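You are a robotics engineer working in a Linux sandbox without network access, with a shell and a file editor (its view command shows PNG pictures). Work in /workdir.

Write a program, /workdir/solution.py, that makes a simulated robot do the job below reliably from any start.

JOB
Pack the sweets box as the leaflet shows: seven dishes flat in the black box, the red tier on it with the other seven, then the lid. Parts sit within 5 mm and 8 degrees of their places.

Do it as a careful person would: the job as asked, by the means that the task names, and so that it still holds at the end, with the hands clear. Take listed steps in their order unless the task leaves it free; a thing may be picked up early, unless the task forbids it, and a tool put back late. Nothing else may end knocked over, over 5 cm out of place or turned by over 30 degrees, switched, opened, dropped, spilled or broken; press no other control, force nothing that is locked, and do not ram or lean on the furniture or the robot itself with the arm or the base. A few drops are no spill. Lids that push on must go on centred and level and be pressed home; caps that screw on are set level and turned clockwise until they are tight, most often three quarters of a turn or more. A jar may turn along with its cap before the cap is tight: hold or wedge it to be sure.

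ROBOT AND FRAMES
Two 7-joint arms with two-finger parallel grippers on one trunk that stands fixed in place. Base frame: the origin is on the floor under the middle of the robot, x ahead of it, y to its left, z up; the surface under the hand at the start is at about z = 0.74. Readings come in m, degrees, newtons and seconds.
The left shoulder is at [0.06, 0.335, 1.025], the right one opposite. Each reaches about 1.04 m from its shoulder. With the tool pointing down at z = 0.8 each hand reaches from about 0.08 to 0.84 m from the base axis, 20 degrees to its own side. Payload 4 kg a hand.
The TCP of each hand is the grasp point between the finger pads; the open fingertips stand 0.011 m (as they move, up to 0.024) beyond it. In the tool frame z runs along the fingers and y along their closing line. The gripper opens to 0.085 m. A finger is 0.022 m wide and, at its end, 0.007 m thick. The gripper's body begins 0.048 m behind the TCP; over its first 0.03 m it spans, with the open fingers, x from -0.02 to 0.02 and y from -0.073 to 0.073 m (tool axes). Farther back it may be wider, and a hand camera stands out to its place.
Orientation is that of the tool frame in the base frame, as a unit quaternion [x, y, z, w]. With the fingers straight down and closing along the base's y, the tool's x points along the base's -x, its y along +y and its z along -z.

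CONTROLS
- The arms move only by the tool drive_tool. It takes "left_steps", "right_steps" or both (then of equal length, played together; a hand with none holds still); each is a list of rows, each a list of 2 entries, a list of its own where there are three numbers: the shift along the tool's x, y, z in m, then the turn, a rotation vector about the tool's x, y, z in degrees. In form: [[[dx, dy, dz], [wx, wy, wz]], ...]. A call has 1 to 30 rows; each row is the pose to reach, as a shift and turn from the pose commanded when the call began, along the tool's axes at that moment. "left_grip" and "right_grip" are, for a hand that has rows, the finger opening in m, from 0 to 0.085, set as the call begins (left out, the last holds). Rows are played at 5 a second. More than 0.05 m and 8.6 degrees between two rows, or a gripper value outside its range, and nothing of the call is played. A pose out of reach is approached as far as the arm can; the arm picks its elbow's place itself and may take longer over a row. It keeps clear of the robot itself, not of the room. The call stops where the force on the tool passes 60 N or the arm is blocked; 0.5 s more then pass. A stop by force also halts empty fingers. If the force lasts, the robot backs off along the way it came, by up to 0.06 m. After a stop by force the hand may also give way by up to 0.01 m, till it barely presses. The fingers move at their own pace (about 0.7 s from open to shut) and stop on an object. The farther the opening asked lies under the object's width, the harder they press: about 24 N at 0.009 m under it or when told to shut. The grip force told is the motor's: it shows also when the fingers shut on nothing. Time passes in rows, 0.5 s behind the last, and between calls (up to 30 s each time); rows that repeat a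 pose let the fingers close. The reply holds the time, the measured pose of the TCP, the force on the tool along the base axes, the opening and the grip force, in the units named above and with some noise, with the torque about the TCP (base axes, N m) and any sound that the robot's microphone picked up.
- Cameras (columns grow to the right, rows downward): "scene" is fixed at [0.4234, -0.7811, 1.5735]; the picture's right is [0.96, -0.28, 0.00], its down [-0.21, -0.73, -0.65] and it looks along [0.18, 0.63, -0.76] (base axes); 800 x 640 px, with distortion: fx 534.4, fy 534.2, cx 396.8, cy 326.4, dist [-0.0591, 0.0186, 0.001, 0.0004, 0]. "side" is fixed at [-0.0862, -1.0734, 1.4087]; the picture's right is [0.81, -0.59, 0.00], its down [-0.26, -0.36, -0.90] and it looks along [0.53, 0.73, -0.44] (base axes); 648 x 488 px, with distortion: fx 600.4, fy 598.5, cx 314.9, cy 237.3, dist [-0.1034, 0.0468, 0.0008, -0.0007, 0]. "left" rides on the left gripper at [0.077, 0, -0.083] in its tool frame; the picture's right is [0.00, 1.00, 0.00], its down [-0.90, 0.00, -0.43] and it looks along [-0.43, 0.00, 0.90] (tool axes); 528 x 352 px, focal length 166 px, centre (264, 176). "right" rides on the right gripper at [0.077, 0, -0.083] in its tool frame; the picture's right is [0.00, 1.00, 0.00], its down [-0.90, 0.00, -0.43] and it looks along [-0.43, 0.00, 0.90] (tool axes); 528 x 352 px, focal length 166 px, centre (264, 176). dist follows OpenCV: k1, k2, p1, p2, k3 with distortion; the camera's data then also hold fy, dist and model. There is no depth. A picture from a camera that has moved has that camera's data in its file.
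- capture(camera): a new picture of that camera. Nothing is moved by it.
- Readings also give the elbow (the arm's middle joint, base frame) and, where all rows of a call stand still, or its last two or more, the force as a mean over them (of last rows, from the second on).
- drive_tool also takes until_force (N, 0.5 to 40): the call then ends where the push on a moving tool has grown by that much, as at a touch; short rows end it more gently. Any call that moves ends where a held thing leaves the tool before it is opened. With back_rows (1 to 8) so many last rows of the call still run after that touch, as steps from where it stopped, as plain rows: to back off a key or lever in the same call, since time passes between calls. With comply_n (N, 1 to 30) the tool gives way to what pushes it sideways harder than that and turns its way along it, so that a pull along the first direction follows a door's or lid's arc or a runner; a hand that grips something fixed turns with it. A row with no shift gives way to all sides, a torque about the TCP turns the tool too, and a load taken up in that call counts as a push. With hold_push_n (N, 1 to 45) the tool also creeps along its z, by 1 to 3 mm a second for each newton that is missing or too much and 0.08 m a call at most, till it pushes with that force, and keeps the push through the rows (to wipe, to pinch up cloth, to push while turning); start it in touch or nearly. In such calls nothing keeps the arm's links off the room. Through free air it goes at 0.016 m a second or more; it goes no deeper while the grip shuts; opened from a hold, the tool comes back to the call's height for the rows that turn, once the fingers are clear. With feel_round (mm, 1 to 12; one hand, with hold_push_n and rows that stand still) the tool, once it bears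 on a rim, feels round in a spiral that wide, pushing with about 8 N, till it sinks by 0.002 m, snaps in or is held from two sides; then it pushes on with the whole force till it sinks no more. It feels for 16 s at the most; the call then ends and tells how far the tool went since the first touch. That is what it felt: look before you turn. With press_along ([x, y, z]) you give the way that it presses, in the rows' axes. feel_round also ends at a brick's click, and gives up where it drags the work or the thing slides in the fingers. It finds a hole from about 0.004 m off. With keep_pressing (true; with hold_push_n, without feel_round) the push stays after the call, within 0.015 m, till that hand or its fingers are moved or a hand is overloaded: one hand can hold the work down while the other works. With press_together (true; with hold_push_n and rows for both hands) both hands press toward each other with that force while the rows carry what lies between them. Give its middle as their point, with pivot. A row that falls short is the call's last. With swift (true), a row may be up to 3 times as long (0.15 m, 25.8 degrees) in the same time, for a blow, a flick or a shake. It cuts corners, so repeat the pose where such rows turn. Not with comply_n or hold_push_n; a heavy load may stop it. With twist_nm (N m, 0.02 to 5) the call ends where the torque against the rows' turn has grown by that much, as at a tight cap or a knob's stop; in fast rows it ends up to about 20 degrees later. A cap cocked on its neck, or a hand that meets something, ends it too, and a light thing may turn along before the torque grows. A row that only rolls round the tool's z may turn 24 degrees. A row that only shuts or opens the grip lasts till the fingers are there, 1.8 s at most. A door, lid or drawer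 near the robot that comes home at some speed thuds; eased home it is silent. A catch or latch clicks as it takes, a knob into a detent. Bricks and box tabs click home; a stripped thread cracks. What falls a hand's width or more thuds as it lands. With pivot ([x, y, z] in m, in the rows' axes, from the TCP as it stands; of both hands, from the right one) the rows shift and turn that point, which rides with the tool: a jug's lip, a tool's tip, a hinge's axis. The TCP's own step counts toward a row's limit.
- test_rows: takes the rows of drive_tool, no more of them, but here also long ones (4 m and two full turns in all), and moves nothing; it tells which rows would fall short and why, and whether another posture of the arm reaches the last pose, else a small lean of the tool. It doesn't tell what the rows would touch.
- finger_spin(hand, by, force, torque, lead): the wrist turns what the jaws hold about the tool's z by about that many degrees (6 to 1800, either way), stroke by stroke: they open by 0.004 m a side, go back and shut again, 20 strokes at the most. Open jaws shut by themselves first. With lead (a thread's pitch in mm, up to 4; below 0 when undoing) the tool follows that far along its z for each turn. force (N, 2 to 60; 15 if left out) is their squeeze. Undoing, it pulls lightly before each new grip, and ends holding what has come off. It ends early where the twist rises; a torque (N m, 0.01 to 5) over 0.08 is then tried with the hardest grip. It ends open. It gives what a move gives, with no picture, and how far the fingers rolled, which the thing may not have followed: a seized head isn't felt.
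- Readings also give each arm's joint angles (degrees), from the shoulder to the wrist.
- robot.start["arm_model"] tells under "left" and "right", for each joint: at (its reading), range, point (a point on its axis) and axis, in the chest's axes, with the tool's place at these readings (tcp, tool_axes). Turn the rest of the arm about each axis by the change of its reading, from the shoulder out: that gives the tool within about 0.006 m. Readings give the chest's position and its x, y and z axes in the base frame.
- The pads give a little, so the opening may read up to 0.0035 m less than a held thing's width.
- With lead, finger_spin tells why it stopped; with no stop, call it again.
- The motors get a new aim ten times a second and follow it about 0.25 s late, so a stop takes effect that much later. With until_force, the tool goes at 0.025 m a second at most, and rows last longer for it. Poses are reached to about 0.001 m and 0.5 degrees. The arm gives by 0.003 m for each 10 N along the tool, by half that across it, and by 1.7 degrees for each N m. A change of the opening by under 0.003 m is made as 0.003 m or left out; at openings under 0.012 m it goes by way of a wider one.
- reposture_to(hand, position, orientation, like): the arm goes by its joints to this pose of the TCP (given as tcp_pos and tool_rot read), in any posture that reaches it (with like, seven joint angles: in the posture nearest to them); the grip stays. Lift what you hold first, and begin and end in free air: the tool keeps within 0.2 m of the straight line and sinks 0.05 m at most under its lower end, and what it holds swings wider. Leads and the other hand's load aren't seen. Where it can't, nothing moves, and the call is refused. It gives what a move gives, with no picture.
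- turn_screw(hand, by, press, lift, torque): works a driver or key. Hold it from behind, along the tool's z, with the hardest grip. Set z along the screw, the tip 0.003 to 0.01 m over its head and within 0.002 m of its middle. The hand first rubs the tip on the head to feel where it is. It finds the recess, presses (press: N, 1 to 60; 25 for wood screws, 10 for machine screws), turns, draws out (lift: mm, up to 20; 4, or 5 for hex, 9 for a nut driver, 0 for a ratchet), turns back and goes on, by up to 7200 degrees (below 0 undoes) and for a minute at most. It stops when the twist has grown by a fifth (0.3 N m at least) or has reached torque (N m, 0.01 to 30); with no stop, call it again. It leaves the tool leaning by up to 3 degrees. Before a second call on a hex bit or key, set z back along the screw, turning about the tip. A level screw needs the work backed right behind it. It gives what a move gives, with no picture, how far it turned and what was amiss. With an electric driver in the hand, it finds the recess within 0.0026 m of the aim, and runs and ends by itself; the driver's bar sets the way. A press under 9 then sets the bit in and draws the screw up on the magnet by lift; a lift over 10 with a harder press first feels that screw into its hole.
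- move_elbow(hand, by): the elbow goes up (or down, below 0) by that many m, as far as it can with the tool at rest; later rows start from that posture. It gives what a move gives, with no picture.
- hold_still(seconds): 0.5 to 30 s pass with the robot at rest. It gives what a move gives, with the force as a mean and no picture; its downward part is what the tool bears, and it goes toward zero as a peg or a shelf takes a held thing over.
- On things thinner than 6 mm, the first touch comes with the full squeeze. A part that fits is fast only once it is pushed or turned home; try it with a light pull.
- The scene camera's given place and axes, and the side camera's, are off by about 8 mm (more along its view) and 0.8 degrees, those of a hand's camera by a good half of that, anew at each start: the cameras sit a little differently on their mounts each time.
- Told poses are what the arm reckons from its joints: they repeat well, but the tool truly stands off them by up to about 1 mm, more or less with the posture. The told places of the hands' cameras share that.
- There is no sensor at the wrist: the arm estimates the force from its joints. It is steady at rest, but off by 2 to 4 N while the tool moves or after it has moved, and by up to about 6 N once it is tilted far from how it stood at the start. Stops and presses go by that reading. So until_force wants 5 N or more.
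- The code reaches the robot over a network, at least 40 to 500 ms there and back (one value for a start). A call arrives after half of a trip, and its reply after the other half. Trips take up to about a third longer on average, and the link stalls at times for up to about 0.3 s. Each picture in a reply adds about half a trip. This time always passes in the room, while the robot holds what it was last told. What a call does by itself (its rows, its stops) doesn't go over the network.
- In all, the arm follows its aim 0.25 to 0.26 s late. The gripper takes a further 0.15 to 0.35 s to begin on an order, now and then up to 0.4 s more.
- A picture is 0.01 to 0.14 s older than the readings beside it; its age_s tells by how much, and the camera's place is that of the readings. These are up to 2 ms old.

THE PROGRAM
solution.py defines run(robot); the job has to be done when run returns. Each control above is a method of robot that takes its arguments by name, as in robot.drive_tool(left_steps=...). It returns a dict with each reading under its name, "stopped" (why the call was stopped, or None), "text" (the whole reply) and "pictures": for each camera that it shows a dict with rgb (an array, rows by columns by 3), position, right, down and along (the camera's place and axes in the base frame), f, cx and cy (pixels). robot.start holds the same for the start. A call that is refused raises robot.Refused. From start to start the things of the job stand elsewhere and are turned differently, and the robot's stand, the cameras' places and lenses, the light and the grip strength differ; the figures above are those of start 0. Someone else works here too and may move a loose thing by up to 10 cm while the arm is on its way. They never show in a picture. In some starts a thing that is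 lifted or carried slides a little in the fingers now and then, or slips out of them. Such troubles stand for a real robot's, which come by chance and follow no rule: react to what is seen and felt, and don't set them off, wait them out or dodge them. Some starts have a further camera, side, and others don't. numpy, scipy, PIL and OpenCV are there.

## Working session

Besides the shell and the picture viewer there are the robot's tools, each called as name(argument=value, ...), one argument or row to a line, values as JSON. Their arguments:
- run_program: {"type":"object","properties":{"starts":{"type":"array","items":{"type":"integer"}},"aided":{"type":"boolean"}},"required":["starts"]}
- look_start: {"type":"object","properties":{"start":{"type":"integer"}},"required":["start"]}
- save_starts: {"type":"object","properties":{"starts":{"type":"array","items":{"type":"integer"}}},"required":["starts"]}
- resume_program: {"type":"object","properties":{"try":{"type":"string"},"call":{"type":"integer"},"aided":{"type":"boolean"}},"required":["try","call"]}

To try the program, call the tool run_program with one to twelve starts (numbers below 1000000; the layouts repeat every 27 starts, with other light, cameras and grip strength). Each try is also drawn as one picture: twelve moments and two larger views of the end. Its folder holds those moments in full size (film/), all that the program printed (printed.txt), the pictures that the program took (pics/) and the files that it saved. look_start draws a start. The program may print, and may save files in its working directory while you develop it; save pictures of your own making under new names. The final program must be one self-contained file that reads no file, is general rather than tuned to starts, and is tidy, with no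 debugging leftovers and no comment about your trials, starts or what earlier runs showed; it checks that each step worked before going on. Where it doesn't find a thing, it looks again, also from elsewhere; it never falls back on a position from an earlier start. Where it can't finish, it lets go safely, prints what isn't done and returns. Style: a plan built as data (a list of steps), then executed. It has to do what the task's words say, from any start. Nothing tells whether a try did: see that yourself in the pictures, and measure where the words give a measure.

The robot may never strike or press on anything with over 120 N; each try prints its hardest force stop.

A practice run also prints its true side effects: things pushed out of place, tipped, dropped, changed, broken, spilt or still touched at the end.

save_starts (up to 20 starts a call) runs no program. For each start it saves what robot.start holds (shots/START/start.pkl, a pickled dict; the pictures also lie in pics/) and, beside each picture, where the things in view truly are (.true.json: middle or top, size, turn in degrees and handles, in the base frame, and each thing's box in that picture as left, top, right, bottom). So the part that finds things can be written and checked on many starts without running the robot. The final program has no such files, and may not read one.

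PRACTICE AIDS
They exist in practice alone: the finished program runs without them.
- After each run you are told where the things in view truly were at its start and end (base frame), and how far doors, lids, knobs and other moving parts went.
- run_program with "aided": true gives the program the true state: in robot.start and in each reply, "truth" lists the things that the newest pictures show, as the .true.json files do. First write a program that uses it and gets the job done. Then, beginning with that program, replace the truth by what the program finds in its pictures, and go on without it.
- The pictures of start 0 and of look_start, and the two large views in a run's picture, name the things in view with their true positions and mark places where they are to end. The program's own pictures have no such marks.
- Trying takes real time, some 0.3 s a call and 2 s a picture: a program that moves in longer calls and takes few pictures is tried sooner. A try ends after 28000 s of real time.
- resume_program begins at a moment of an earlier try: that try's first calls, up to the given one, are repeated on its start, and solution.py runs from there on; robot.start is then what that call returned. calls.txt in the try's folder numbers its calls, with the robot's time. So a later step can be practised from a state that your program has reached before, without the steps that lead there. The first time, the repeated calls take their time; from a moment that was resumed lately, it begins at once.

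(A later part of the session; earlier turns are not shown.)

View /workdir/tmp/m1.png

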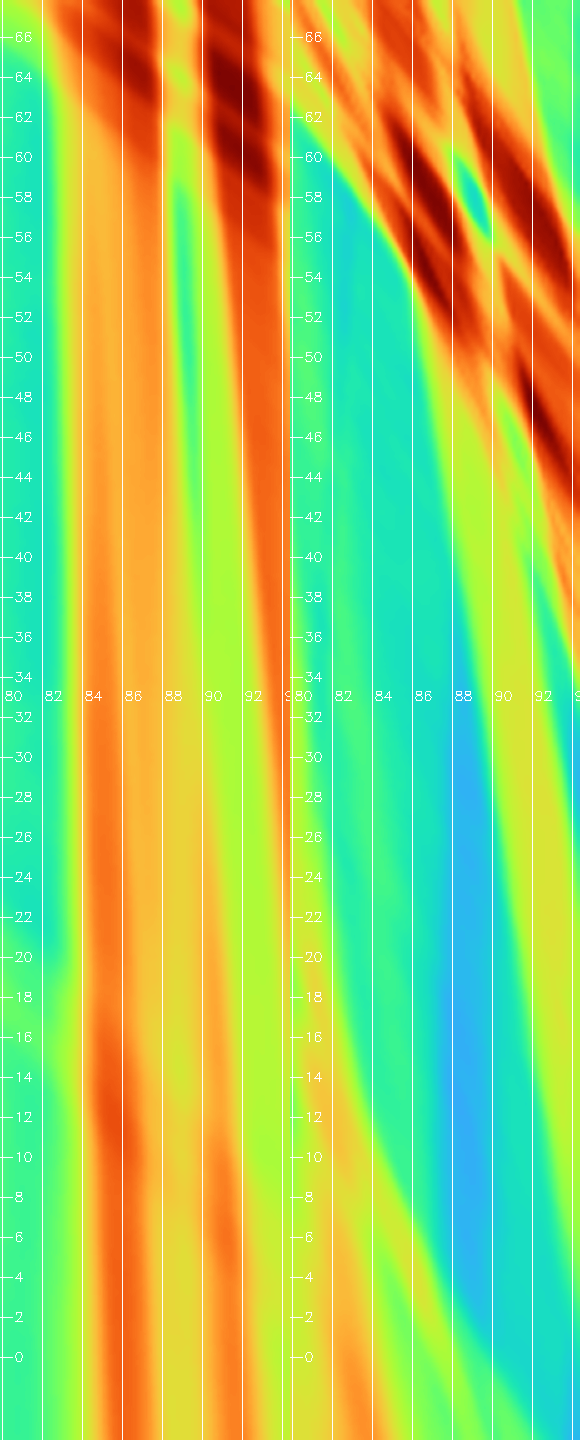

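```bash
cd /workdir && sed -n 50,112p dev/p2_vision.py && cat dev/p3_arm.py dev/p4_scene.py
```

```text
        return (self.hit(self.centre, TABLE) + self.pose[:3, 3]) / 2

    def project(self, points):
        """Pixels and depths of points."""
        local = apply(inverse(self.pose), points)
        depth = np.maximum(local[..., 2], 1e-3)
        return self.focal * local[..., :2] / depth[..., None] + self.centre, depth

    def hit(self, pixel, z):
        """The point at this height that a pixel shows."""
        pose = self.pose
        ray = pose[:3, :3] @ np.r_[(pixel - self.centre) / self.focal, 1]
        return pose[:3, 3] + ray * (z - pose[2, 3]) / ray[2]

    def shows(self, points, others=(), border=4):
        """Which points lie in the picture, hidden neither by the gripper nor by the other solids."""
        pixels, depth = self.project(points)
        seen = (depth > 0.02) & np.all((pixels > border) & (pixels < np.array(self.image.shape[1::-1]) - 1 - border), 1)
        eye = self.pose[:3, 3]
        gripper = [(self.tool @ pose, solid) for pose, solid in self.fingers]
        for solids, margin in ((gripper, 0.002 if self.mount.known else 0.006), (others, 0.0005)):
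            for pose, solid in solids:
                back = inverse(pose)
                seen[seen] = ~solid.blocks(apply(back, eye), apply(back, points[seen]), margin)
        return seen

    def sample(self, pixels):
        pixels = pixels.astype(np.float32)
        return cv2.remap(self.image, pixels[..., 0], pixels[..., 1], cv2.INTER_CUBIC, borderMode=cv2.BORDER_REPLICATE)


def likeness(colour, pixels):
    """From 0 to 1, how well the pixels could show a surface of that colour."""
    light, chroma = pixels[..., 0], np.hypot(pixels[..., 1], pixels[..., 2])
    if colour == "box":
        return ramp(light, 0.95, 0.65) * ramp(chroma, 0.16, 0.08)
    if colour == "white":
        return ramp(light, 0.6, 0.9) * ramp(chroma, 0.14, 0.07)
    hue = np.degrees(np.arctan2(pixels[..., 2], pixels[..., 1]))
    return ramp(np.abs(wrap(hue - HUES[colour])), 26, 12) * ramp(chroma, 0.03, 0.1)


def edge_sense(colour, edge, facing, change):
    """From 0 to 1, whether the picture changes the way it does at this edge of a part.

    change holds the three channels of the unit change toward the part's surface; facing tells where the edge's
    upright face is turned to the camera.
    """
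    brighter = change[0]
    if colour == "box":
        sense = -brighter if edge == BOTTOM else np.where(facing, brighter, -brighter if edge == OUTER else 1)
    else:
        sense = -brighter if edge == BOTTOM else brighter
        if colour != "white":
            hue = np.float32(np.radians(HUES[colour]))
            sense = np.maximum(sense, change[1] * np.cos(hue) + change[2] * np.sin(hue))
    return ramp(sense, -0.05, 0.25)


def strength(size):
    return size ** 2 / (size ** 2 + 0.035 ** 2)




# ---------------------------------------------------------------- the arms

FLIP = frame([0, 0, 0], np.diag([1.0, -1, -1]))
LONGEST_REACH, WIDEST_ROLL = 0.722, 142
PARKING, ELBOW_UP = (0.32, 0.52, 1.05, 0, 0), [-35, 2, 0, 104, 0, 75, 0]


class Trouble(Exception):
    """Something did not go as planned; the step looks again and starts over."""


def aimed(position, yaw, tilt):
    """A tool pose: the camera's side has this heading, and the fingers lean that way by the tilt."""
    return frame(position, rot_z(yaw) @ turn([0, -np.radians(tilt), 0])) @ FLIP


def glide(start, goal, spin, shares):
    """Poses between two upright ones, turning about the vertical by the amount nearest to the spin."""
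    leans = [rotvec(pose[:3, :3] @ rot_z(-yaw_of(pose))) for pose in (start, goal)]
    spin += wrap(yaw_of(goal) - yaw_of(start) - spin)
    return [frame(start[:3, 3] + share * (goal - start)[:3, 3],
                  turn(leans[0] + share * (leans[1] - leans[0])) @ rot_z(yaw_of(start) + share * spin))
            for share in shares]


class Arm:
    """One arm with its gripper and camera."""

    def __init__(self, robot, name):
        self.robot, self.name, self.mount, self.view = robot, name, Mount(), None
        model = robot.start["arm_model"][name]
        joints = np.array(model["point"])[[1, 3, 5]]
        self.shoulder = robot.start["chest position"] + joints[0] @ np.array(robot.start["chest axes"])
        self.upper, self.fore, self.hand = np.linalg.norm(np.diff([*joints, model["tcp"]], axis=0), axis=1)
        self.side = np.sign(self.shoulder[1])
        self.roll_sign = -np.sign(np.dot(model["axis"][6], model["tool_axes"][2]))
        self.read(robot.start)
        self.aim = self.pose

    def read(self, reply):
        rot = Rotation.from_quat(reply[f"{self.name}_tool_rot"]).as_matrix()
        self.pose = frame(reply[f"{self.name}_tcp_pos"], rot)
        self.width = reply[f"{self.name}_width"]
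        self.joints = reply[f"{self.name}_joint angles"]
        return reply["stopped"]

    def look(self):
        picture = self.robot.capture(camera=self.name)["pictures"][self.name]
        self.view = View(picture, self.mount, self.pose, self.width)
        return self.view

    def wrist(self, tools):
        """The wrist's place from the shoulder, the arm's heading, and the hand's roll against that heading."""
        wrist = tools[..., :3, 3] - self.hand * tools[..., :3, 2] - self.shoulder
        bearing = np.degrees(np.arctan2(wrist[..., 1], wrist[..., 0]))
        return wrist, bearing, wrap(yaw_of(tools @ FLIP) - bearing)

    def strain(self, tools):
        """How awkward each tool pose is for this arm with its elbow up; infinite where it is out of reach."""
        wrist, bearing, roll = self.wrist(tools)
        length, level = np.linalg.norm(wrist, axis=-1), np.linalg.norm(wrist[..., :2], axis=-1)
        droop = np.arccos(np.clip((length ** 2 + self.fore ** 2 - self.upper ** 2) / (2 * length * self.fore), -1, 1))
        pitch = np.arctan2(wrist[..., 2], level) - droop
        along = np.sum(wrist[..., :2] * tools[..., :2, 2], -1) / level
        bend = np.degrees(np.arccos(np.clip(np.cos(pitch) * along + np.sin(pitch) * tools[..., 2, 2], -1, 1)))
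        able = ((length < LONGEST_REACH) & (level > 0.27) & (np.abs(roll) < WIDEST_ROLL) & (bend > 25) & (bend < 107)
                & (self.side * bearing > -62))
        strain = (np.maximum(length - 0.66, 0) / 0.045) ** 2 + (roll / 130) ** 4 + (np.maximum(45 - bend, 0) / 15) ** 2
        return np.where(able, strain, np.inf)

    def station(self, x, y, z, roll, tilt):
        """A tool pose on this arm's own side, its heading counted from the arm's."""
        position = np.array([x, self.side * y, z])
        return aimed(position, heading(position - self.shoulder) + self.side * roll, tilt)

    def play(self, poses, **options):
        """Drive through the poses; returns why the arm stopped, if it did.

        Rows count from the pose last commanded. The aim keeps track of it and is drawn toward the readings.
        """
        for first in range(0, len(poses), 30):
            steps = [inverse(self.aim) @ pose for pose in poses[first:first + 30]]
            rows = [[step[:3, 3].tolist(), np.degrees(rotvec(step[:3, :3])).tolist()] for step in steps]
            stopped = self.read(self.robot.drive_tool(**{f"{self.name}_steps": rows}, **options))
            if stopped:
                self.aim = self.pose
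                return stopped
            self.aim = self.aim @ frame(rows[-1][0], turn(np.radians(rows[-1][1])))
        self.aim = nudged(self.aim, 0.25 * difference(self.pose, self.aim))
        return None

    def route(self, goal, grasp, pace):
        """Tool poses to the goal that keep a thing held with this grasp level and the wrist within its range."""
        _, bearing, roll = self.wrist(np.array([self.aim, goal]))
        told = self.roll_sign * self.joints[6]
        spin = bearing[1] + roll[1] - bearing[0] - (told + wrap(roll[0] - told))
        lean = np.degrees(np.linalg.norm(goal[:3, 2] - self.aim[:3, 2]))
        rows = max(np.linalg.norm((goal - self.aim)[:3, 3]) / pace, np.hypot(spin, lean) / 7.5)
        shares = np.linspace(0, 1, int(1.3 * rows) + 3)[1:]
        shares -= 0.3 * np.sin(2 * np.pi * shares) / (2 * np.pi)
        back = inverse(grasp)
        return [pose @ grasp for pose in glide(self.aim @ back, goal @ back, spin, shares)]

    def go(self, goal, grasp=FLIP, pace=0.042, opening=None):
        """Move through free air."""
        options = {} if opening is None else {f"{self.name}_grip": opening}
        stopped = self.play([*self.route(goal, grasp, pace), goal], **options)
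        if stopped or np.linalg.norm((goal - self.pose)[:3, 3]) > 0.008:
            raise Trouble(f"the {self.name} arm did not arrive: {stopped or 'it fell short'}")

    def rise(self, z, pace=0.03):
        if self.aim[2, 3] < z - 0.002:
            self.go(shifted(self.aim, UP * (z - self.aim[2, 3])), pace=pace)

    def creep(self, goal, force):
        """Move slowly in a straight line until the push grows by the force; returns whether it did."""
        way = difference(goal, self.aim)
        shares = np.linspace(0, 1, int(np.linalg.norm(way[:3]) / 0.004) + 2)[1:]
        return bool(self.play([nudged(self.aim, share * way) for share in shares], until_force=force))

    def grip(self, opening):
        self.play([self.aim], **{f"{self.name}_grip": opening})

    def holds(self, part):
        return abs(self.width - part.shape.handle) < 0.004

    def park(self):
        """Go aside, into a posture with the elbow up."""
        self.rise(TABLE + 0.25)
        goal = self.station(*PARKING)
        try:
            stopped = self.read(self.robot.reposture_to(
                hand=self.name, position=goal[:3, 3].tolist(),
                orientation=Rotation.from_matrix(goal[:3, :3]).as_quat().tolist(), like=ELBOW_UP))
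            self.aim = self.pose if stopped else goal
        except self.robot.Refused:
            self.go(goal)


# ---------------------------------------------------------------- finding the parts

@dataclass
class Sighting:
    part: Part
    fit: Fit
    view: View

    @property
    def merit(self):
        return self.fit.weight - 0.5 * self.fit.count


def sightings(view, shapes, base, around, within, others=()):
    """Everything in one picture that looks like one of these shapes standing at the base height."""
    found, overhead = [], functools.cache(lambda z: Overhead(view, around, within, z))
    for shape in shapes:
        for pose in propose(overhead, shape, base, 4):
            part = Part(shape, pose)
            search([view], part, obstacles(others), 0.003, 4)
            prior = RESTING if view.mount.known else spread(50, 5, 0.5, 50)
            fit = adjust([view], {part: (part.pose, prior)}, [part, *others], widths=(2, 1))[part]
            if fit.share > 0.48 and fit.count >= 0.2 * len(shape.points):
                found.append(Sighting(part, fit, view))
    return found


def alike(first, second, distance, angle):
    """Whether two parts are of one kind and stand at about the same place."""
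    return (first.shape is second.shape and np.linalg.norm((first.pose - second.pose)[:3, 3]) < distance
            and abs(wrap(yaw_of(first.pose) - yaw_of(second.pose), first.shape.period)) < angle)


def rough_in(mount, seen):
    """Set the camera's mount so that sightings of the same part agree, and put them on the table accordingly."""
    pixels = [one.view.project(apply(one.part.pose, UP * one.part.shape.top))[0] for one in seen]
    good = [k for k, one in enumerate(seen) if one.fit.share > 0.55 and one.fit.count > 0.45 * len(one.part.shape.points)]
    pairs = np.array([(a, b) for a, b in itertools.combinations(good, 2)
                      if seen[a].view is not seen[b].view and alike(seen[a].part, seen[b].part, 0.04, 4)], int)

    def places(step):
        mount.pose = nudged(np.eye(4), MOUNT_SPREAD @ step)
        return np.array([one.view.hit(pixel, TABLE + one.part.shape.top)[:2] for one, pixel in zip(seen, pixels)])

    def misses(step):
        return np.r_[np.diff(places(step)[pairs], axis=1).ravel() / 0.002, step]

    step = np.zeros(6)
    for loss in ("soft_l1", "cauchy") if len(pairs) else ():
        step = least_squares(misses, step, loss=loss).x
    for one, place in zip(seen, places(step)):
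        one.part.pose = flat(*place, TABLE, yaw_of(one.part.pose))


def overlap(first, second):
    """How deep two parts would stand in one another."""
    depths = [solid.depth(apply(inverse(a.pose) @ b.pose, np.vstack([b.shape.points, UP * b.shape.top / 2]))).max()
              for a, b in ((first, second), (second, first)) for solid in a.shape.solids]
    return max(depths)


def weigh(views, seen, others):
    """Fit each distinct sighting to all the pictures."""
    weighed = []
    for one in sorted(seen, key=lambda one: -one.merit):
        if not any(alike(one.part, done.part, 0.006, 5) for done in weighed):
            part = Part(one.part.shape, one.part.pose)
            search(views, part, obstacles(others), 0.003, 3)
            fit = adjust(views, {part: (part.pose, RESTING)}, [part, *others])[part]
            weighed.append(Sighting(part, fit, one.view))
    return weighed


def choose(seen, wanted, others):
    """Give the wanted parts the poses of the best sightings that leave room for one another and for the others."""
    chosen = []
    for one in sorted(seen, key=lambda one: -one.merit * (1 if one.part.shape.dish else 2)):
        part = next((part for part in wanted if part.shape is one.part.shape and part.pose is None), None)
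        taken = [other for other in (*wanted, *others) if other.pose is not None]
        if part and one.fit.share > 0.56 and all(overlap(one.part, other) < 0.006 and not alike(one.part, other, 0.02, 360)
                                                 for other in taken):
            part.pose = one.part.pose
            chosen.append(part)
    return chosen


def calibrate(mount, views):
    """Work out how the camera sits from pictures all round the parts; returns the parts that they show."""
    seen = [one for view in views for one in sightings(view, SHAPES.values(), TABLE, view.middle, 0.24)]
    rough_in(mount, seen)
    mount.known = True
    parts = choose(weigh(views, seen, []), all_parts(), [])
    priors = {part: (flat(*part.pose[:2, 3], TABLE, yaw_of(part.pose)), RESTING) for part in parts}
    fits = adjust(views, priors, parts, [mount], (2, 1.2, 0.8))
    return [Sighting(part, fit, None) for part, fit in fits.items()]


class Scene:
    """Where all the parts are, kept up to date from each new picture."""

    def __init__(self):
        self.parts = all_parts()
        self.box, self.tier, self.lid = self.parts[:3]
        self.held = None

    def known(self, but=None):
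        return [part for part in self.parts if part.pose is not None and part is not but]

    def covered(self, part):
        """Whether a part belongs to a tray that has been closed."""
        tray = part.tray if part.shape.dish else part
        return tray is not None and any(other.tray is tray for other in (self.tier, self.lid))

    def rest(self, part):
        """The level pose in which the part would rest where it is: on the table, in a tray or on one."""
        z = TABLE
        for tray in (self.box, self.tier):
            if tray.pose is not None and tray is not part and tray is not self.held and part is not self.box:
                local = apply(inverse(tray.pose), part.pose[:3, 3])
                if np.abs(local[:2]).max() < BOX_HALF - BOX_WALL and local[2] > -0.005:
                    above = BOX_FLOOR - BOX_HEIGHT if part.shape.dish else -FOOT
                    z = max(z, self.rest(tray)[2, 3] + tray.shape.top + above)
        return flat(*part.pose[:2, 3], z, yaw_of(part.pose))

    def resting(self, part):
        return abs(part.pose[2, 3] - self.rest(part)[2, 3]) < 0.0025 and tilt_of(part.pose) < (3 if part.shape.dish else 1)

    def bring_along(self, part, before):
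        """Move the rest of a stack the way that one of its trays has moved."""
        def root(one):
            return root(one.tray) if one.tray else one

        if not part.shape.dish:
            change = flat(*part.pose[:2, 3], 0, yaw_of(part.pose)) @ inverse(flat(*before[:2, 3], 0, yaw_of(before)))
            for other in self.known(part):
                if root(other) is root(part):
                    other.pose = change @ other.pose

    def refit(self, view, part, expected, prior, shift, angle):
        part.pose = expected
        search([view], part, obstacles(self.parts, part), shift, angle)
        return adjust([view], {part: (expected, prior)}, self.parts)[part]

    def track(self, view, part):
        """Measure a standing part anew, also if it has been moved; returns the fit if the picture shows the part."""
        before, level = part.pose, self.resting(part)
        expected, prior = (self.rest(part), spread(3, 0.6, 0.2, 3)) if level else (before, spread(4, 4, 4, 4))
        fit = self.refit(view, part, expected, prior, 0.003 if part.shape.dish and part.tray else 0.006, 3)
        if fit.share < 0.62 and level and not (part.shape.dish and part.tray):
            others = [other for other in self.known(part) if not self.covered(other) and other.tray is not part]
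            rivals = [one for one in sightings(view, [part.shape], expected[2, 3], expected[:3, 3], 0.125, others)
                      if one.fit.share > max(0.6, fit.share + 0.15) and one.merit > 8]
            moved = Part(part.shape)
            if choose(rivals, [moved], [other for other in others if other is not self.held]):
                part.pose = nearest(moved.turns(moved.pose), before)
                fit = next(one.fit for one in rivals if one.part.pose is moved.pose)
        if fit.share < 0.45:
            part.pose = before
            return None
        self.bring_along(part, before)
        return fit

    def observe(self, view):
        """Measure all standing parts that the picture shows well; returns their fits."""
        fits = {}
        for part in self.known(self.held):
            if not self.covered(part) and np.linalg.norm((part.pose - view.pose)[:2, 3]) < 0.2 + part.shape.radius:
                if len(Evidence(view, part, obstacles(self.parts, part), 1).index) > max(30, 0.15 * len(part.shape.points)):
                    fits[part] = self.track(view, part)
        return {part: fit for part, fit in fits.items() if fit}

    def gauge(self, view, part, expected):
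        """Measure a part that should be at the expected pose but may have slid or tipped; returns the fit."""
        trials = []

        def attempt(start, prior, shift, angle, credit=1.0):
            fit = self.refit(view, part, start, prior, shift, angle)
            trials.append((credit * fit.weight, fit, part.pose))

        attempt(expected, FIRM if part.shape.dish else spread(1.5, 1.5, 1, 2), 0.002, 5, 1.15)
        attempt(expected, SLID, 0.005, 8)
        if max(fit.share for _, fit, _ in trials) < 0.62:
            knob = apply(expected, UP * KNOB_TOP)
            for lean, way in itertools.product((5, 11, 18), range(0, 360, 45)):
                tipped = frame(knob, turn(rot_z(way)[0] * np.radians(lean))) @ frame(-knob) @ expected
                attempt(tipped, SLID, 0.008, 12, 0.95)
        print('      gauge',[(round(f.share,2),f.count,np.round(difference(p,expected)*[1e3,1e3,1e3,57.3,57.3,57.3],1).tolist()) for _,f,p in trials[:2]+sorted(trials[2:],key=lambda t:-t[0])[:1]])
        _, fit, part.pose = max(trials, key=lambda trial: trial[0])
        return fit


def nearest(poses, reference):
    """The pose that is turned least against the reference."""
    return min(poses, key=lambda pose: abs(wrap(yaw_of(pose) - yaw_of(reference))))
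```

```bash
cd /workdir && cat dev/p5_moves.py dev/p6_job.py
```

```text
# ---------------------------------------------------------------- choosing a grasp

TILTS = [-10, 0, 8, 15, 21, 27, 33]
FINGER_HALF, LEAST_ROOM, HEADROOM = 0.011, 0.0025, 0.012


@functools.cache
def grasps(shape):
    """Tool poses in the part's frame that hold it by its knob or by the middle of a wall, and a cost for each."""
    poses, costs = [], []
    for tilt in TILTS:
        lean = np.radians(tilt)
        if shape.name in PLACES:
            ahead, height = 0.013 * np.tan(lean), shape.top - 0.026
            spots = [(rot_z(wall) @ [BOX_HALF - BOX_WALL / 2, 0, 0], wall + way)
                     for wall in range(0, 360, 90) for way in (90, -90)]
        else:
            ahead = 0.008 * np.sin(lean)
            height = shape.top + (0.004 if shape.name == "lid" else 0.002) + FINGER_HALF * abs(np.sin(lean))
            spots = [(np.zeros(3), yaw) for yaw in np.arange(0, 360, 7.5)]
        for spot, yaw in spots:
            tip = aimed(spot + rot_z(yaw) @ [ahead, 0, height], yaw, tilt)
            poses.append(tip @ frame([0, 0, -fingertip(shape.handle)]))
            costs.append((tilt / (20 if tilt > 0 else 9)) ** 2)
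    return np.array(poses), np.array(costs)


@functools.cache
def hand_points(opening):
    solids = [*gripper_solids(opening), (np.eye(4), CAMERA_BODY), (np.eye(4), WRIST_BODY)]
    return np.vstack([apply(pose, solid.skin(0.005)) for pose, solid in solids]).astype(np.float32)


def room(tools, opening, solids):
    """For each tool pose, how much room the open hand has from the solids that reach up to it."""
    points, least = hand_points(opening), np.full(len(tools), 0.012)
    heights = tools[:, 2, :3].astype(np.float32) @ points.T + tools[:, 2, 3:].astype(np.float32)
    solids = [(pose, solid, apply(pose, solid.corners)) for pose, solid in solids]
    solids = [(pose, solid, corners) for pose, solid, corners in solids if corners[:, 2].max() > heights.min() - 0.0005
              and np.linalg.norm(pose[:2, 3] - tools[:, :2, 3], axis=1).min() < 0.27]
    if solids:
        which, point = np.nonzero(heights < max(corners[:, 2].max() for _, _, corners in solids) + 0.01)
        low = np.einsum("nij,nj->in", tools[which, :3, :3], points[point]) + tools[which, :3, 3].T
        for pose, solid, corners in solids:
            near = np.flatnonzero(np.all((low > corners.min(0)[:, None] - 0.012) & (low < corners.max(0)[:, None] + 0.012), 0))
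            np.minimum.at(least, which[near], -solid.depth(apply(inverse(pose), low[:, near].T)))
    return least


def crowding(part, pose, others):
    """For each grasp, the cost of how near the hand comes to the other parts while the part is at this pose."""
    gaps = room(pose @ grasps(part.shape)[0], part.shape.opening, obstacles(others, part))
    return np.where(gaps > LEAST_ROOM, (np.maximum(0.009 - gaps, 0) / 0.0035) ** 2, np.inf)


def skyline(parts, but=None):
    """The height of the tallest part."""
    return max([TABLE + FOOT + BOX_HEIGHT] + [apply(pose, solid.corners)[:, 2].max() for pose, solid in obstacles(parts, but)])


def lifted(pose, z):
    return shifted(pose, UP * max(z - pose[2, 3], 0))


def effort(arm, holds, source, target, z):
    """For each grasp, the arm's strain in carrying a part from the source to the target at this height."""
    first, last = lifted(source, z) @ holds, lifted(target, z) @ holds
    (_, bearing_first, roll_first), (_, bearing_last, roll_last) = arm.wrist(first), arm.wrist(last)
    spin = np.radians(bearing_last + roll_last - bearing_first - roll_first)
    worst = np.zeros(len(holds))
    for share in (0.25, 0.5, 0.75):
        between = first + share * (last - first)
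        between[:, :3, :3] = Rotation.from_rotvec(np.outer(share * spin, UP)).as_matrix() @ first[:, :3, :3]
        worst = np.maximum(worst, arm.strain(between))
    ends = [np.maximum(arm.strain(high), arm.strain(pose @ holds)) for high, pose in ((first, source), (last, target))]
    return 0.6 * ends[0] + ends[1] + 0.2 * worst + 0.15 * np.abs(spin)


@dataclass
class Move:
    """One pick and place; a move that is not final only brings the part to a handier spot on the table."""
    cost: float
    arm: Arm
    part: Part
    grasp: np.ndarray
    target: np.ndarray
    final: bool = True


def best_move(arms, part, source, targets, costs, z):
    """The cheapest way from the source to one of the targets, given each arm's cost and each grasp's at each target."""
    holds, leaning = grasps(part.shape)
    moves = []
    for arm, fee in arms.items():
        for target, cost in zip(targets, costs):
            total = fee + leaning + cost + effort(arm, holds, source, target, z)
            moves.append(Move(total.min(), arm, part, holds[total.argmin()], target))
    return min(moves, key=lambda move: move.cost)


def free_poses(part, others, spots):
    """Poses on these spots of the table that keep the part well clear of the others."""
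    rim = part.shape.points[part.shape.edges == OUTER]
    for spot in spots:
        near = [other for other in others if other is not part and other.pose is not None
                and np.linalg.norm(other.pose[:2, 3] - spot) < other.shape.radius + part.shape.radius + 0.012]
        for yaw in np.arange(0, part.shape.period - 1, 45):
            pose = flat(*spot, TABLE, yaw_of(part.pose) + yaw)
            pairs = [(other.shape.outline, apply(inverse(other.pose) @ pose, rim)) for other in near]
            pairs += [(part.shape.outline, apply(inverse(pose) @ other.pose, other.shape.points)) for other in near]
            if all(Solid(outline, -1, 1).depth(points).max() < -0.012 for outline, points in pairs):
                yield pose


def plan_move(arms, candidates, target, parts, spots):
    """How to bring one of the candidates to the target: straight there or, if that is awkward, by way of a spot."""
    targets = candidates[0].turns(target)
    moves = []
    for part in candidates:
        z = skyline(parts, part) + HEADROOM
        at_source, at_targets = crowding(part, part.pose, parts), [crowding(part, pose, parts) for pose in targets]
        turning = [2 * (not part.shape.dish) * (abs(wrap(yaw_of(pose) - yaw_of(part.pose))) > 50) for pose in targets]
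        direct = best_move(arms, part, part.pose, targets, [at_source + a + b for a, b in zip(at_targets, turning)], z)
        moves.append((direct, at_source, at_targets, z))
    best, at_source, at_targets, z = min(moves, key=lambda move: (move[0].cost, move[1].min()))
    if best.cost < 8:
        return best
    part, relays = best.part, []
    for pose in itertools.islice(free_poses(part, parts, spots), 120):
        onward = best_move(dict.fromkeys(arms, 0), part, pose, targets, at_targets, z).cost
        if onward < np.inf:
            relays.append((onward + best_move(arms, part, part.pose, [pose], [at_source], z).cost, len(relays), pose))
    for least, _, pose in sorted(relays)[:12]:
        if least + 4 < best.cost:
            at_spot = crowding(part, pose, parts)
            move = best_move(arms, part, part.pose, [pose], [at_source + at_spot], z)
            move.final = False
            move.cost += 4 + best_move(dict.fromkeys(arms, 0), part, pose, targets, [at_spot + a for a in at_targets], z).cost
            best = min(best, move, key=lambda move: move.cost)
    if best.cost == np.inf:
        raise Trouble(f"no way to move the {part.name} part")
    return best


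def table_spots(parts, centre):
    """Points of the table that lie among the parts, nearest to the centre first."""
    hull = cv2.convexHull(np.float32([part.pose[:2, 3] for part in parts if part.pose is not None]))
    grid = centre + 0.035 * np.array(list(itertools.product(range(-12, 13), repeat=2)))
    inside = [spot for spot in grid if cv2.pointPolygonTest(hull, tuple(spot), False) >= 0]
    return sorted(inside, key=lambda spot: np.linalg.norm(spot - centre))


# ---------------------------------------------------------------- the job

SURVEY = [(0.55, 0.36, 0.95, -90, 0), (0.50, 0.05, 0.95, -45, 0), (0.68, 0.02, 0.95, 20, 25), (0.70, 0.38, 0.95, 0, 20),
          (0.50, 0.30, 0.90, 15, 10), (0.58, 0.47, 0.95, 80, 0), (0.55, 0.10, 0.88, 120, 0)]
LOOKOUTS = [(0.40, 0.58, 0.98, 45, 5), (0.60, 0.60, 0.98, 30, 15), (0.76, 0.40, 0.98, 0, 28), (0.72, 0.08, 0.98, 25, 28),
            (0.56, 0.32, 0.98, 0, 10), (0.56, 0.02, 0.98, 30, 10), (0.42, 0.34, 0.98, -60, 0), (0.42, 0.05, 0.98, -40, 0)]
LEAFLET_YAW = -90
ATTEMPTS = 8


@dataclass(eq=False)
class Step:
    """One step of the plan: the action and, for a part to be put in, its kind, its tray and its place there."""
    action: str
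    kind: str = None
    tray: str = None
    place: np.ndarray = None
    part: Part = None

    def __str__(self):
        if self.action == "put":
            return f"put the {self.kind} dish into the {self.tray}" if SHAPES[self.kind].dish else f"put on the {self.kind}"
        return f"{self.action} the {self.tray or 'table'}"


def make_plan():
    def fill(tray):
        return [*(Step("put", kind, tray, place) for kind, place in PLACES[tray]), Step("inspect", tray=tray)]

    def close(tray, cover):
        return Step("put", cover, tray, flat(0, 0, SHAPES[tray].top - FOOT, 0))

    return [Step("survey"), *fill("box"), close("box", "tier"), *fill("tier"), close("tier", "lid")]


class Packer:
    """Carries out the steps of the plan."""

    def __init__(self, robot, plan):
        self.plan, self.scene = plan, Scene()
        self.arms = [Arm(robot, name) for name in ("right", "left")]
        self.arm, self.spots = None, []

    # ---- getting about

    def use(self, arm):
        """Make this arm the working one; the other waits aside."""
        if self.arm is not None and self.arm is not arm:
            self.arm.park()
        self.arm = arm

    def above(self, tool):
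        """The tool pose raised till the empty hand passes over all parts."""
        return lifted(tool, skyline(self.scene.parts) + 0.045)

    def visit(self, arm, tool, opening=None):
        """Take the empty hand to a pose above the parts and look."""
        self.use(arm)
        arm.rise(self.above(arm.aim)[2, 3])
        arm.go(self.above(tool), opening=opening)
        return arm.look()

    # ---- finding

    def survey(self, _):
        scene, seen = self.scene, []
        for arm in self.arms[::-1]:
            arm.park()
        for arm in self.arms:
            seen += calibrate(arm.mount, [self.visit(arm, arm.station(*station), 0.02) for station in SURVEY])
        choose(seen, scene.parts, [])
        for part in scene.parts:
            self.find(part)
        scene.box.pose = nearest(scene.box.turns(scene.box.pose), flat(0, 0, 0, LEAFLET_YAW))
        self.spots = table_spots(scene.parts, scene.box.pose[:2, 3])

    def find(self, part):
        """Look from one place after another until the part's pose is known."""
        scene = self.scene
        for arm in sorted(self.arms, key=lambda arm: arm is not self.arm):
            for station in LOOKOUTS:
                if part.pose is None:
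                    view = self.visit(arm, arm.station(*station), 0.02)
                    scene.observe(view)
                    lost = [other for other in scene.parts if other.pose is None]
                    seen = sightings(view, {other.shape for other in lost}, TABLE, view.middle, 0.24, scene.known())
                    choose([one for one in seen if one.merit > 12], lost, scene.known())
        if part.pose is None:
            raise Trouble(f"the {part.name} part is nowhere to be seen")

    # ---- picking and placing

    def pick(self, move):
        """Grip the part and lift it."""
        arm, part, scene = move.arm, move.part, self.scene
        planned = part.pose
        if part not in scene.observe(self.visit(arm, part.pose @ move.grasp, part.shape.opening)):
            part.pose = None
            raise Trouble(f"the {part.name} part is no longer where it was")
        tool = part.pose @ move.grasp
        print('   pick off', np.round(difference(part.pose, planned)*[1e3,1e3,1e3,57.3,57.3,57.3],1))
        if (np.linalg.norm((part.pose - planned)[:3, 3]) > 0.012 or abs(wrap(yaw_of(part.pose) - yaw_of(planned))) > 6
                or room(tool[None], part.shape.opening, obstacles(scene.parts, part))[0] < 0.0015):
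            raise Trouble(f"the {part.name} part has been moved")
        arm.go(self.above(tool))
        if arm.creep(tool, 7) and arm.pose[2, 3] > tool[2, 3] + 0.002:
            raise Trouble(f"the fingers met something above the {part.name} part")
        arm.grip(0)
        self.check_grip(arm, part)
        scene.held, part.tray = part, None
        self.carry(move, lifted(part.pose, skyline(scene.parts, part) + HEADROOM), 0.015)

    def check_grip(self, arm, part):
        if not arm.holds(part):
            raise Trouble(f"the fingers do not hold the {part.name} part")

    def carry(self, move, pose, pace=0.028):
        move.arm.go(pose @ move.grasp, move.grasp, pace)
        self.check_grip(move.arm, move.part)
        move.part.pose = move.arm.pose @ inverse(move.grasp)

    def vantage(self, move, hover, tray):
        """Where to hold the part so that the camera sees past it to walls of the tray that run both ways."""
        rim = np.flatnonzero(tray.shape.edges != BOTTOM)
        points = apply(tray.pose, tray.shape.points[rim] + 0.002 * UP)
        crosswise = np.abs(tray.shape.tangents[rim, 0]) < 0.5
        best = (-np.inf, hover)
        for offset in [np.zeros(3)] + [rot_z(way)[0] * far for far in (0.035, 0.06, 0.085) for way in range(0, 360, 30)]:
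            pose = shifted(hover, offset)
            if move.arm.strain(pose @ move.grasp) < np.inf:
                shown = move.arm.view.moved(pose @ move.grasp).shows(points, Part(move.part.shape, pose).solids())
                score = min(shown[crosswise].sum(), shown[~crosswise].sum(), 30) - 120 * np.linalg.norm(offset)
                best = max(best, (score, pose), key=lambda trial: trial[0])
        return best[1]

    def line_up(self, move, step):
        """Bring the held part over its target and correct both its grasp and the target from a picture."""
        arm, part, scene = move.arm, move.part, self.scene
        tray = getattr(scene, step.tray) if move.final else None
        for _ in range(3):
            hover = lifted(move.target, skyline(scene.parts, part) + HEADROOM)
            self.carry(move, self.vantage(move, hover, tray) if tray else hover)
            view, before = arm.look(), move.target @ move.grasp
            held = scene.gauge(view, part, part.pose)
            fits = scene.observe(view)
            print('   held',round(held.share,2),held.count,np.round(difference(inverse(part.pose) @ arm.pose,move.grasp)*[1e3,1e3,1e3,57.3,57.3,57.3],1),'tray',tray in fits and '%.2f %d %s'%(fits[tray].share,fits[tray].count,np.round(fits[tray].sigmas[[0,1,5]]*[1e3,1e3,57.3],2)))
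            if held.share < 0.4 or (tray and tray not in fits):
                raise Trouble(f"the {part.name} part and its place cannot both be seen")
            move.grasp = inverse(part.pose) @ arm.pose
            if tray:
                move.target = nearest(part.turns(scene.rest(tray) @ step.place), move.target)
            tool = move.target @ move.grasp
            print('   target off',np.round(difference(tool,before)*[1e3,1e3,1e3,57.3,57.3,57.3],1))
            if arm.strain(tool) == np.inf and np.linalg.norm((tool - before)[:3, 3]) > 0.01:
                raise Trouble(f"the place of the {part.name} part is now out of reach")
            if np.linalg.norm((tool - before)[:3, 3]) < 0.006 and np.linalg.norm(difference(tool, before)[3:]) < 0.05:
                break
        if room(tool[None], part.shape.handle + 0.006, obstacles(scene.parts, part))[0] < 0.0003:
            raise Trouble(f"the hand has no room at the place of the {part.name} part")
        self.carry(move, lifted(move.target, hover[2, 3]))

    def set_down(self, move, step):
        """Lower the held part onto its target, let go and look at it."""
        arm, part, scene = move.arm, move.part, self.scene
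        for _ in range(3):
            self.line_up(move, step)
            touched = arm.creep(shifted(move.target, -0.001 * UP) @ move.grasp, 7)
            part.pose = arm.pose @ inverse(move.grasp)
            print('   down',touched,np.round(difference(part.pose,move.target)*[1e3,1e3,1e3,57.3,57.3,57.3],1))
            self.check_grip(arm, part)
            if part.pose[2, 3] < move.target[2, 3] + 0.002:
                break
            self.carry(move, lifted(part.pose, skyline(scene.parts, part) + HEADROOM), 0.015)
        else:
            raise Trouble(f"the {part.name} part does not go down into its place")
        arm.grip(part.shape.opening - 0.004)
        scene.held = None
        arm.rise(self.above(arm.aim)[2, 3], 0.02)
        view = arm.look()
        fit = scene.gauge(view, part, move.target)
        print('   after',round(fit.share,2),fit.count,np.round(difference(part.pose,move.target)*[1e3,1e3,1e3,57.3,57.3,57.3],1))
        if fit.share < 0.4:
            part.pose = None
            raise Trouble(f"the {part.name} part cannot be seen where it was set down")
        if move.final:
            tray = getattr(scene, step.tray)
            part.pose = nearest(part.turns(part.pose), tray.pose @ step.place)
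            if part.shape.dish or self.seated(step):
                part.tray = tray
        scene.observe(view)

    def seated(self, step):
        """Whether the step's part lies flat at its place."""
        part, tray = step.part, getattr(self.scene, step.tray)
        if part is None or part.pose is None or tray.pose is None:
            return False
        place = nearest(part.turns(tray.pose @ step.place), part.pose)
        return (self.scene.resting(part) and np.linalg.norm((part.pose - place)[:3, 3]) < 0.0035
                and abs(wrap(yaw_of(part.pose) - yaw_of(place))) < 5)

    def set_aside(self, move):
        """Put the held part down on the nearest free spot of the table that the arm reaches."""
        arm, part, scene = move.arm, move.part, self.scene
        self.carry(move, lifted(part.pose, skyline(scene.parts, part) + HEADROOM), 0.015)
        spots = sorted(self.spots, key=lambda spot: np.linalg.norm(spot - part.pose[:2, 3]))
        options = []
        for pose in itertools.islice(free_poses(part, scene.parts, spots), 150):
            cost = effort(arm, move.grasp[None], part.pose, pose, part.pose[2, 3])[0]
            if cost < np.inf and room((pose @ move.grasp)[None], part.shape.opening, obstacles(scene.parts, part))[0] > 0.006:
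                options.append((cost + 5 * np.linalg.norm((pose - part.pose)[:2, 3]), len(options), pose))
        if not options:
            raise Trouble(f"no free spot for the {part.name} part")
        move.target, move.final = min(options)[2], False
        self.set_down(move, None)

    def recover(self, move):
        """Get the hand empty and clear after a move has gone wrong."""
        arm, part, scene = move.arm, move.part, self.scene
        for _ in range(3):
            if scene.held and arm.holds(part):
                try:
                    self.set_aside(move)
                except Trouble as trouble:
                    print(f"setting the {part.name} part aside: {trouble}")
        if scene.held:
            if arm.holds(part):
                arm.creep(shifted(arm.aim, UP * (TABLE - part.pose[2, 3])), 7)
            part.pose, scene.held = None, None
        arm.grip(max(part.shape.opening, arm.width))
        arm.rise(self.above(arm.aim)[2, 3], 0.02)

    def put(self, step):
        scene, tray = self.scene, getattr(self.scene, step.tray)
        for _ in range(ATTEMPTS):
            taken = [other.part for other in self.plan]
            candidates = [step.part] if step.part else [part for part in scene.parts
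                                                        if part.name == step.kind and part not in taken]
            for part in (tray, *candidates):
                self.find(part)
            if self.seated(step):
                step.part.tray = tray
                return
            move = plan_move({arm: 0.7 * (arm is not self.arm) for arm in self.arms}, candidates,
                             scene.rest(tray) @ step.place, scene.parts, self.spots)
            print(step,move.arm.name,move.final,round(move.cost,1),'tilt',round(np.degrees(np.arcsin(move.grasp[2,0]))),'call',len(move.arm.robot.log))
            try:
                self.pick(move)
                step.part = move.part
                self.set_down(move, step)
            except Trouble as trouble:
                print(f"{step}: {trouble}")
                self.recover(move)
        if not self.seated(step):
            raise Trouble("all attempts failed")

    def overlooks(self, part):
        """Arms and tool poses from which the camera looks down on the part, the handiest first."""
        top = apply(part.pose, UP * part.shape.top)
        options = []
        for arm, yaw, tilt in itertools.product(self.arms, range(0, 360, 30), (0, 12, 24)):
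            tool = self.above(aimed(top + rot_z(yaw) @ [-0.045, 0, 0.06], yaw, tilt))
            options.append((float(arm.strain(tool)) + tilt / 24 + 2 * (arm is not self.arm), len(options), arm, tool))
        return [(arm, tool) for cost, _, arm, tool in sorted(options) if cost < np.inf]

    def inspect(self, step):
        """Look at all the dishes in the tray and put right those that are off their places."""
        scene, tray = self.scene, getattr(self.scene, step.tray)
        steps = [other for other in self.plan if other.action == "put" and other.tray == step.tray and SHAPES[other.kind].dish]
        for _ in range(3):
            unseen, looked = {other.part for other in steps}, []
            for arm, tool in self.overlooks(tray):
                if unseen and len(looked) < 4 and all(abs(wrap(yaw_of(tool) - yaw)) > 50 for yaw in looked):
                    looked.append(yaw_of(tool))
                    fits = scene.observe(self.visit(arm, tool, 0.02))
                    unseen -= {part for part, fit in fits.items() if fit.share > 0.55}
                    print('   inspect',[(o.kind,round(fits[o.part].share,2) if o.part in fits else None,np.round(difference(o.part.pose,nearest(o.part.turns(tray.pose@o.place),o.part.pose))*[1e3,1e3,1e3,57.3,57.3,57.3],1).tolist()) for o in steps])
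            for part in unseen:
                part.pose, part.tray = None, None
            if all(self.seated(other) for other in steps):
                return
            for other in steps:
                self.put(other)
        raise Trouble("the dishes do not stay at their places")


def run(robot):
    plan = make_plan()
    packer = Packer(robot, plan)
    for step in plan:
        getattr(packer, step.action)(step)
    packer.arm.park()
```

```bash
cd /workdir && cat dev/mk.sh dev/debug.py dev/replay.py dev/lib.py dev/calls.py dev/truth.py tmp/show.py; ls; ls tmp; ls runs 2>/dev/null || ls -d */
```

```text
#!/bin/sh
# mk.sh [extra files]: development build
cd /workdir; cat dev/p[0-9]_*.py "$@" dev/debug.py > solution.py; python3 -c "import ast;ast.parse(open('solution.py').read())"; wc -l solution.py

# ---- development only: record every call
import pickle, time, traceback
class Recorder:
    def __init__(s, robot):
        s._r=robot; s.start=robot.start; s.Refused=robot.Refused; s.log=[('start',{},s._pack(robot.start))]
    def _pack(s, r):
        r=dict(r); r['pictures']={k:{**v,'rgb':cv2.imencode('.png',v['rgb'])[1]} for k,v in (r.get('pictures') or {}).items() if k in('left','right')}
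        return r
    def __getattr__(s, name):
        def call(**kw):
            try: r=getattr(s._r,name)(**kw)
            except s.Refused as e:
                s.log.append((name,kw,{'refused':str(e)})); raise
            s.log.append((name,kw,s._pack(r))); return r
        return call
_run=run
def run(robot):
    rec=Recorder(robot); t=time.process_time()
    try: _run(rec)
    except Exception: print(traceback.format_exc())
    finally:
        print('cpu',round(time.process_time()-t),'calls',len(rec.log),'pictures',sum(l[0]=='capture' for l in rec.log))
        pickle.dump(rec.log,open('log.pkl','wb'))
# replay.py RUN: run the code of that run (or, with 'cur', the current code) on the recorded replies
import sys; sys.path.insert(0,'/workdir/dev')
from truth import *
import types
class End(BaseException): pass
class Replay:
    class Refused(Exception): pass
    def __init__(s,L): s.L=L; s.k=0; s.start=L[0][2]
    @property
    def log(s): return s.L[:s.k+1]
    def __getattr__(s,name):
        def call(**kw):
            if s.k+1>=len(s.L): raise End('log over')
            n,k,r=s.L[s.k+1]
            if n!=name or set(k)!=set(kw): raise End(f'diverged at {s.k+1}: {name} {set(kw)} vs {n} {set(k)}')
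            s.k+=1
            if 'refused' in r: raise s.Refused(r['refused'])
            return r
        return call
def module_of(run):
    m=types.ModuleType('sol'); sys.modules['sol']=m
    exec(compile(open(f'/workdir/runs/{run}/solution.py').read(),'sol','exec'),m.__dict__); return m
def states(run):
    """For each capture of the run: what the program believed just before it and just before the next call."""
    fn=f'/workdir/tmp/states_{run}.pkl'
    if os.path.exists(fn): return pickle.load(open(fn,'rb'))
    m=module_of(run); R=Replay(load(run)); plan=m.make_plan(); P=m.Packer(R,plan); out={}
    def snap():
        sc=P.scene; ix=lambda p: None if p is None else sc.parts.index(p)
        return dict(parts=[(p.name,None if p.pose is None else p.pose.copy(),ix(p.tray)) for p in sc.parts],held=ix(sc.held))
    ol=m.Arm.look; op=m.Arm.play; last=[None]
    def close():
        if last[0] is not None: out[last[0]]['after']=snap(); last[0]=None
    def look(self):
        close(); b=snap(); v=ol(self); out[R.k]=dict(hand=self.name,tool=self.pose,width=self.width,before=b); last[0]=R.k; return v
    def play(self,*a,**k): close(); return op(self,*a,**k)
    m.Arm.look=look; m.Arm.play=play; m.print=lambda *a,**k: None
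    try:
        for s in plan: getattr(P,s.action)(s)
    except (End,Exception) as e: print('replay ended:',e)
    close()
    res=dict(shots=out,mounts={a.name:a.mount.pose for a in P.arms}); pickle.dump(res,open(fn,'wb')); return res
def shot(L,S,k,when='before'):
    """(view, scene) of capture k with the current code."""
    s=S['shots'][k]; pic=L[k][2]['pictures'][s['hand']]
    v=View(pic,Mount(S['mounts'][s['hand']],True),s['tool'],s['width']); v.rgb=pic['rgb']
    sc=Scene()
    for p,(n,pose,t) in zip(sc.parts,s[when]['parts']): p.pose=pose; p.tray=None if t is None else sc.parts[t]
    sc.held=None if s[when]['held'] is None else sc.parts[s[when]['held']]
    return v,sc
if __name__=='__main__':
    for run in sys.argv[1:]: S=states(run); print(run,len(S['shots']),{h:mmdeg(difference(m,np.eye(4))) for h,m in S['mounts'].items()})
import sys,pickle,json,time,os,glob
sys.path.insert(0,'/workdir/dev')
src=''.join(open(f).read() for f in sorted(glob.glob('/workdir/dev/p[0-9]_*.py')))
open('/workdir/tmp/built.py','w').write(src); sys.path.insert(0,'/workdir/tmp')
from built import *
import built
from mont import mont
np.set_printoptions(precision=3,suppress=True,linewidth=170)
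def draw(view,rgb,parts,scale=3,others=True,grip=False):
    im=cv2.resize(rgb,None,fx=scale,fy=scale,interpolation=cv2.INTER_CUBIC)
    for p in parts:
        if p.pose is None: continue
        oth=[s for q in parts if q is not p and q.pose is not None for s in q.solids()]
        e=Evidence(view,p,oth,3)
        if not len(e.index): continue
        m,w,_=e.match(1.0)
        for u,ww in zip(e.pixels,w):
            cv2.circle(im,(int((u[0]+.5)*scale*16-8),int((u[1]+.5)*scale*16-8)),14,(0,255,255) if ww>0.3 else (255,0,255),-1,cv2.LINE_AA,4)
    if grip:
        for pose,s in [(view.tool@a,b) for a,b in view.fingers]:
            uv,d=view.project(apply(pose,s.corners)); 
            hull=cv2.convexHull(np.int32(np.clip((uv+.5)*scale,-5000,5000))); cv2.polylines(im,[hull],True,(255,255,0),1)
    return im
def load(run):
    L=pickle.load(open(glob.glob(f'/workdir/runs/{run}*/log.pkl')[0],'rb'))
    for l in L:
        for p in (l[2].get('pictures') or {}).values(): p['rgb']=cv2.imdecode(p['rgb'],1)
    return L
def told(r,h): return frame(r[h+'_tcp_pos'],Rotation.from_quat(r[h+'_tool_rot']).as_matrix())
def mmdeg(d): return np.r_[d[:3]*1000,np.degrees(d[3:])]
def views_of(L):
    M={h:Mount() for h in('left','right')}; out=[]; last=L[0][2]
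    for n,kw,r in L:
        if n!='capture' and 'clock' in r: last=r
        for h,p in (r.get('pictures') or {}).items():
            v=View(p,M[h],told(last,h),last[h+'_width']); v.rgb=p['rgb']; v.hand=h; v.truth=r.get('truth'); out.append(v)
    return out,M
import sys; sys.path.insert(0,'/workdir/dev')
from truth import *
np.set_printoptions(precision=1)
L=load(sys.argv[1]); a,b=int(sys.argv[2]),int(sys.argv[3])
for i,(n,kw,r) in enumerate(L):
    if not a<=i<=b: continue
    if n=='capture': print(i,'capture',kw['camera']); continue
    if 'refused' in r: print(i,n,r); continue
    h=kw.get('hand') or ('left' if 'left_steps' in kw else 'right')
    st=kw.get(h+'_steps',[[[0,0,0],[0,0,0]]])
    print(i,n[:5],h[0],r['clock'],len(st),np.array(st[-1][0])*1000,{k:v for k,v in kw.items() if k in('until_force',h+'_grip')},r[h+'_tcp_pos'],'F',r[h+'_contact_force'],'T',r[h+'_wrist_torque'],'w',r[h+'_width'],(r['stopped'] or '')[:90], [round(j) for j in r[h+'_joint angles']] if len(sys.argv)>4 else '')
from lib import *
def truth_parts(T):
    out=[]
    for t in T:
        n={'sweets box':'box','upper tier':'tier','sweets box lid':'lid'}.get(t['name'],t['name'].split()[0])
        s=SHAPES[n]; off=-90 if n=='yellow' else 0
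        o=s.outline@rot_z(off)[:2,:2].T; c=(o.max(0)+o.min(0))/2
        p=np.array(t['centre'][:2])-rot_z(t['yaw'])[:2,:2]@c
        out.append(Part(s,flat(*p,t['foot_top_z'][0] if 'foot_top_z' in t else TABLE,t['yaw']+off)))
    return out
def start_truth(i):
    th={}
    for c in ['scene','side','left','right']:
        for x in json.load(open(f'/workdir/shots/{i%27}/pics/000_{c}.true.json'))['things']: th[(x['name'],tuple(x['centre']))]=x
    return truth_parts(th.values())
import sys; sys.path.insert(0,'/workdir/dev')
from mont import mont; import cv2,glob
run=sys.argv[1]; ks=[int(k) for k in sys.argv[2].split(',')]; sc=float(sys.argv[3]) if len(sys.argv)>3 else 1.5; cols=int(sys.argv[4]) if len(sys.argv)>4 else 2
ims=[]
for k in ks:
    f=glob.glob(f'/workdir/runs/{run}/pics/{k:03d}_*.png')[0]; im=cv2.imread(f); cv2.putText(im,str(k),(4,16),0,0.6,(0,255,0),2); ims.append(im)
mont(ims,cols,'/workdir/tmp/m1.png',sc,rgb=False); print('ok')
dev
dev_014
pics
runs
shots
solution.py
start0
tmp
ba.py
bleed.py
built.py
cal_009_start13_left.pkl
cal_009_start13_right.pkl
cal_010_start3_left.pkl
cal_010_start3_right.pkl
calib_012_start2_1.pkl
calib_012_start2_2.pkl
cams.py
det.py
det0.pkl
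det1.pkl
det_s.py
dims.py
fit2.pkl
g.py
g155.png
g257.png
lay.png
layouts.py
leaf.png
leaf.py
m1.png
m2.png
o1
o2
pl.py
q.py
r.py
r2.py
show.py
states_014_start0.pkl
states_014_start2.pkl
sv.py
sv2.py
t.py
things2.pkl
003_start2
004_start0
005_start0
006_start2
007_start2
008_start2
009_start10
009_start13
009_start3
010_start3
011_start2
012_start2
013_start0
013_start2
014_start0
014_start2
```

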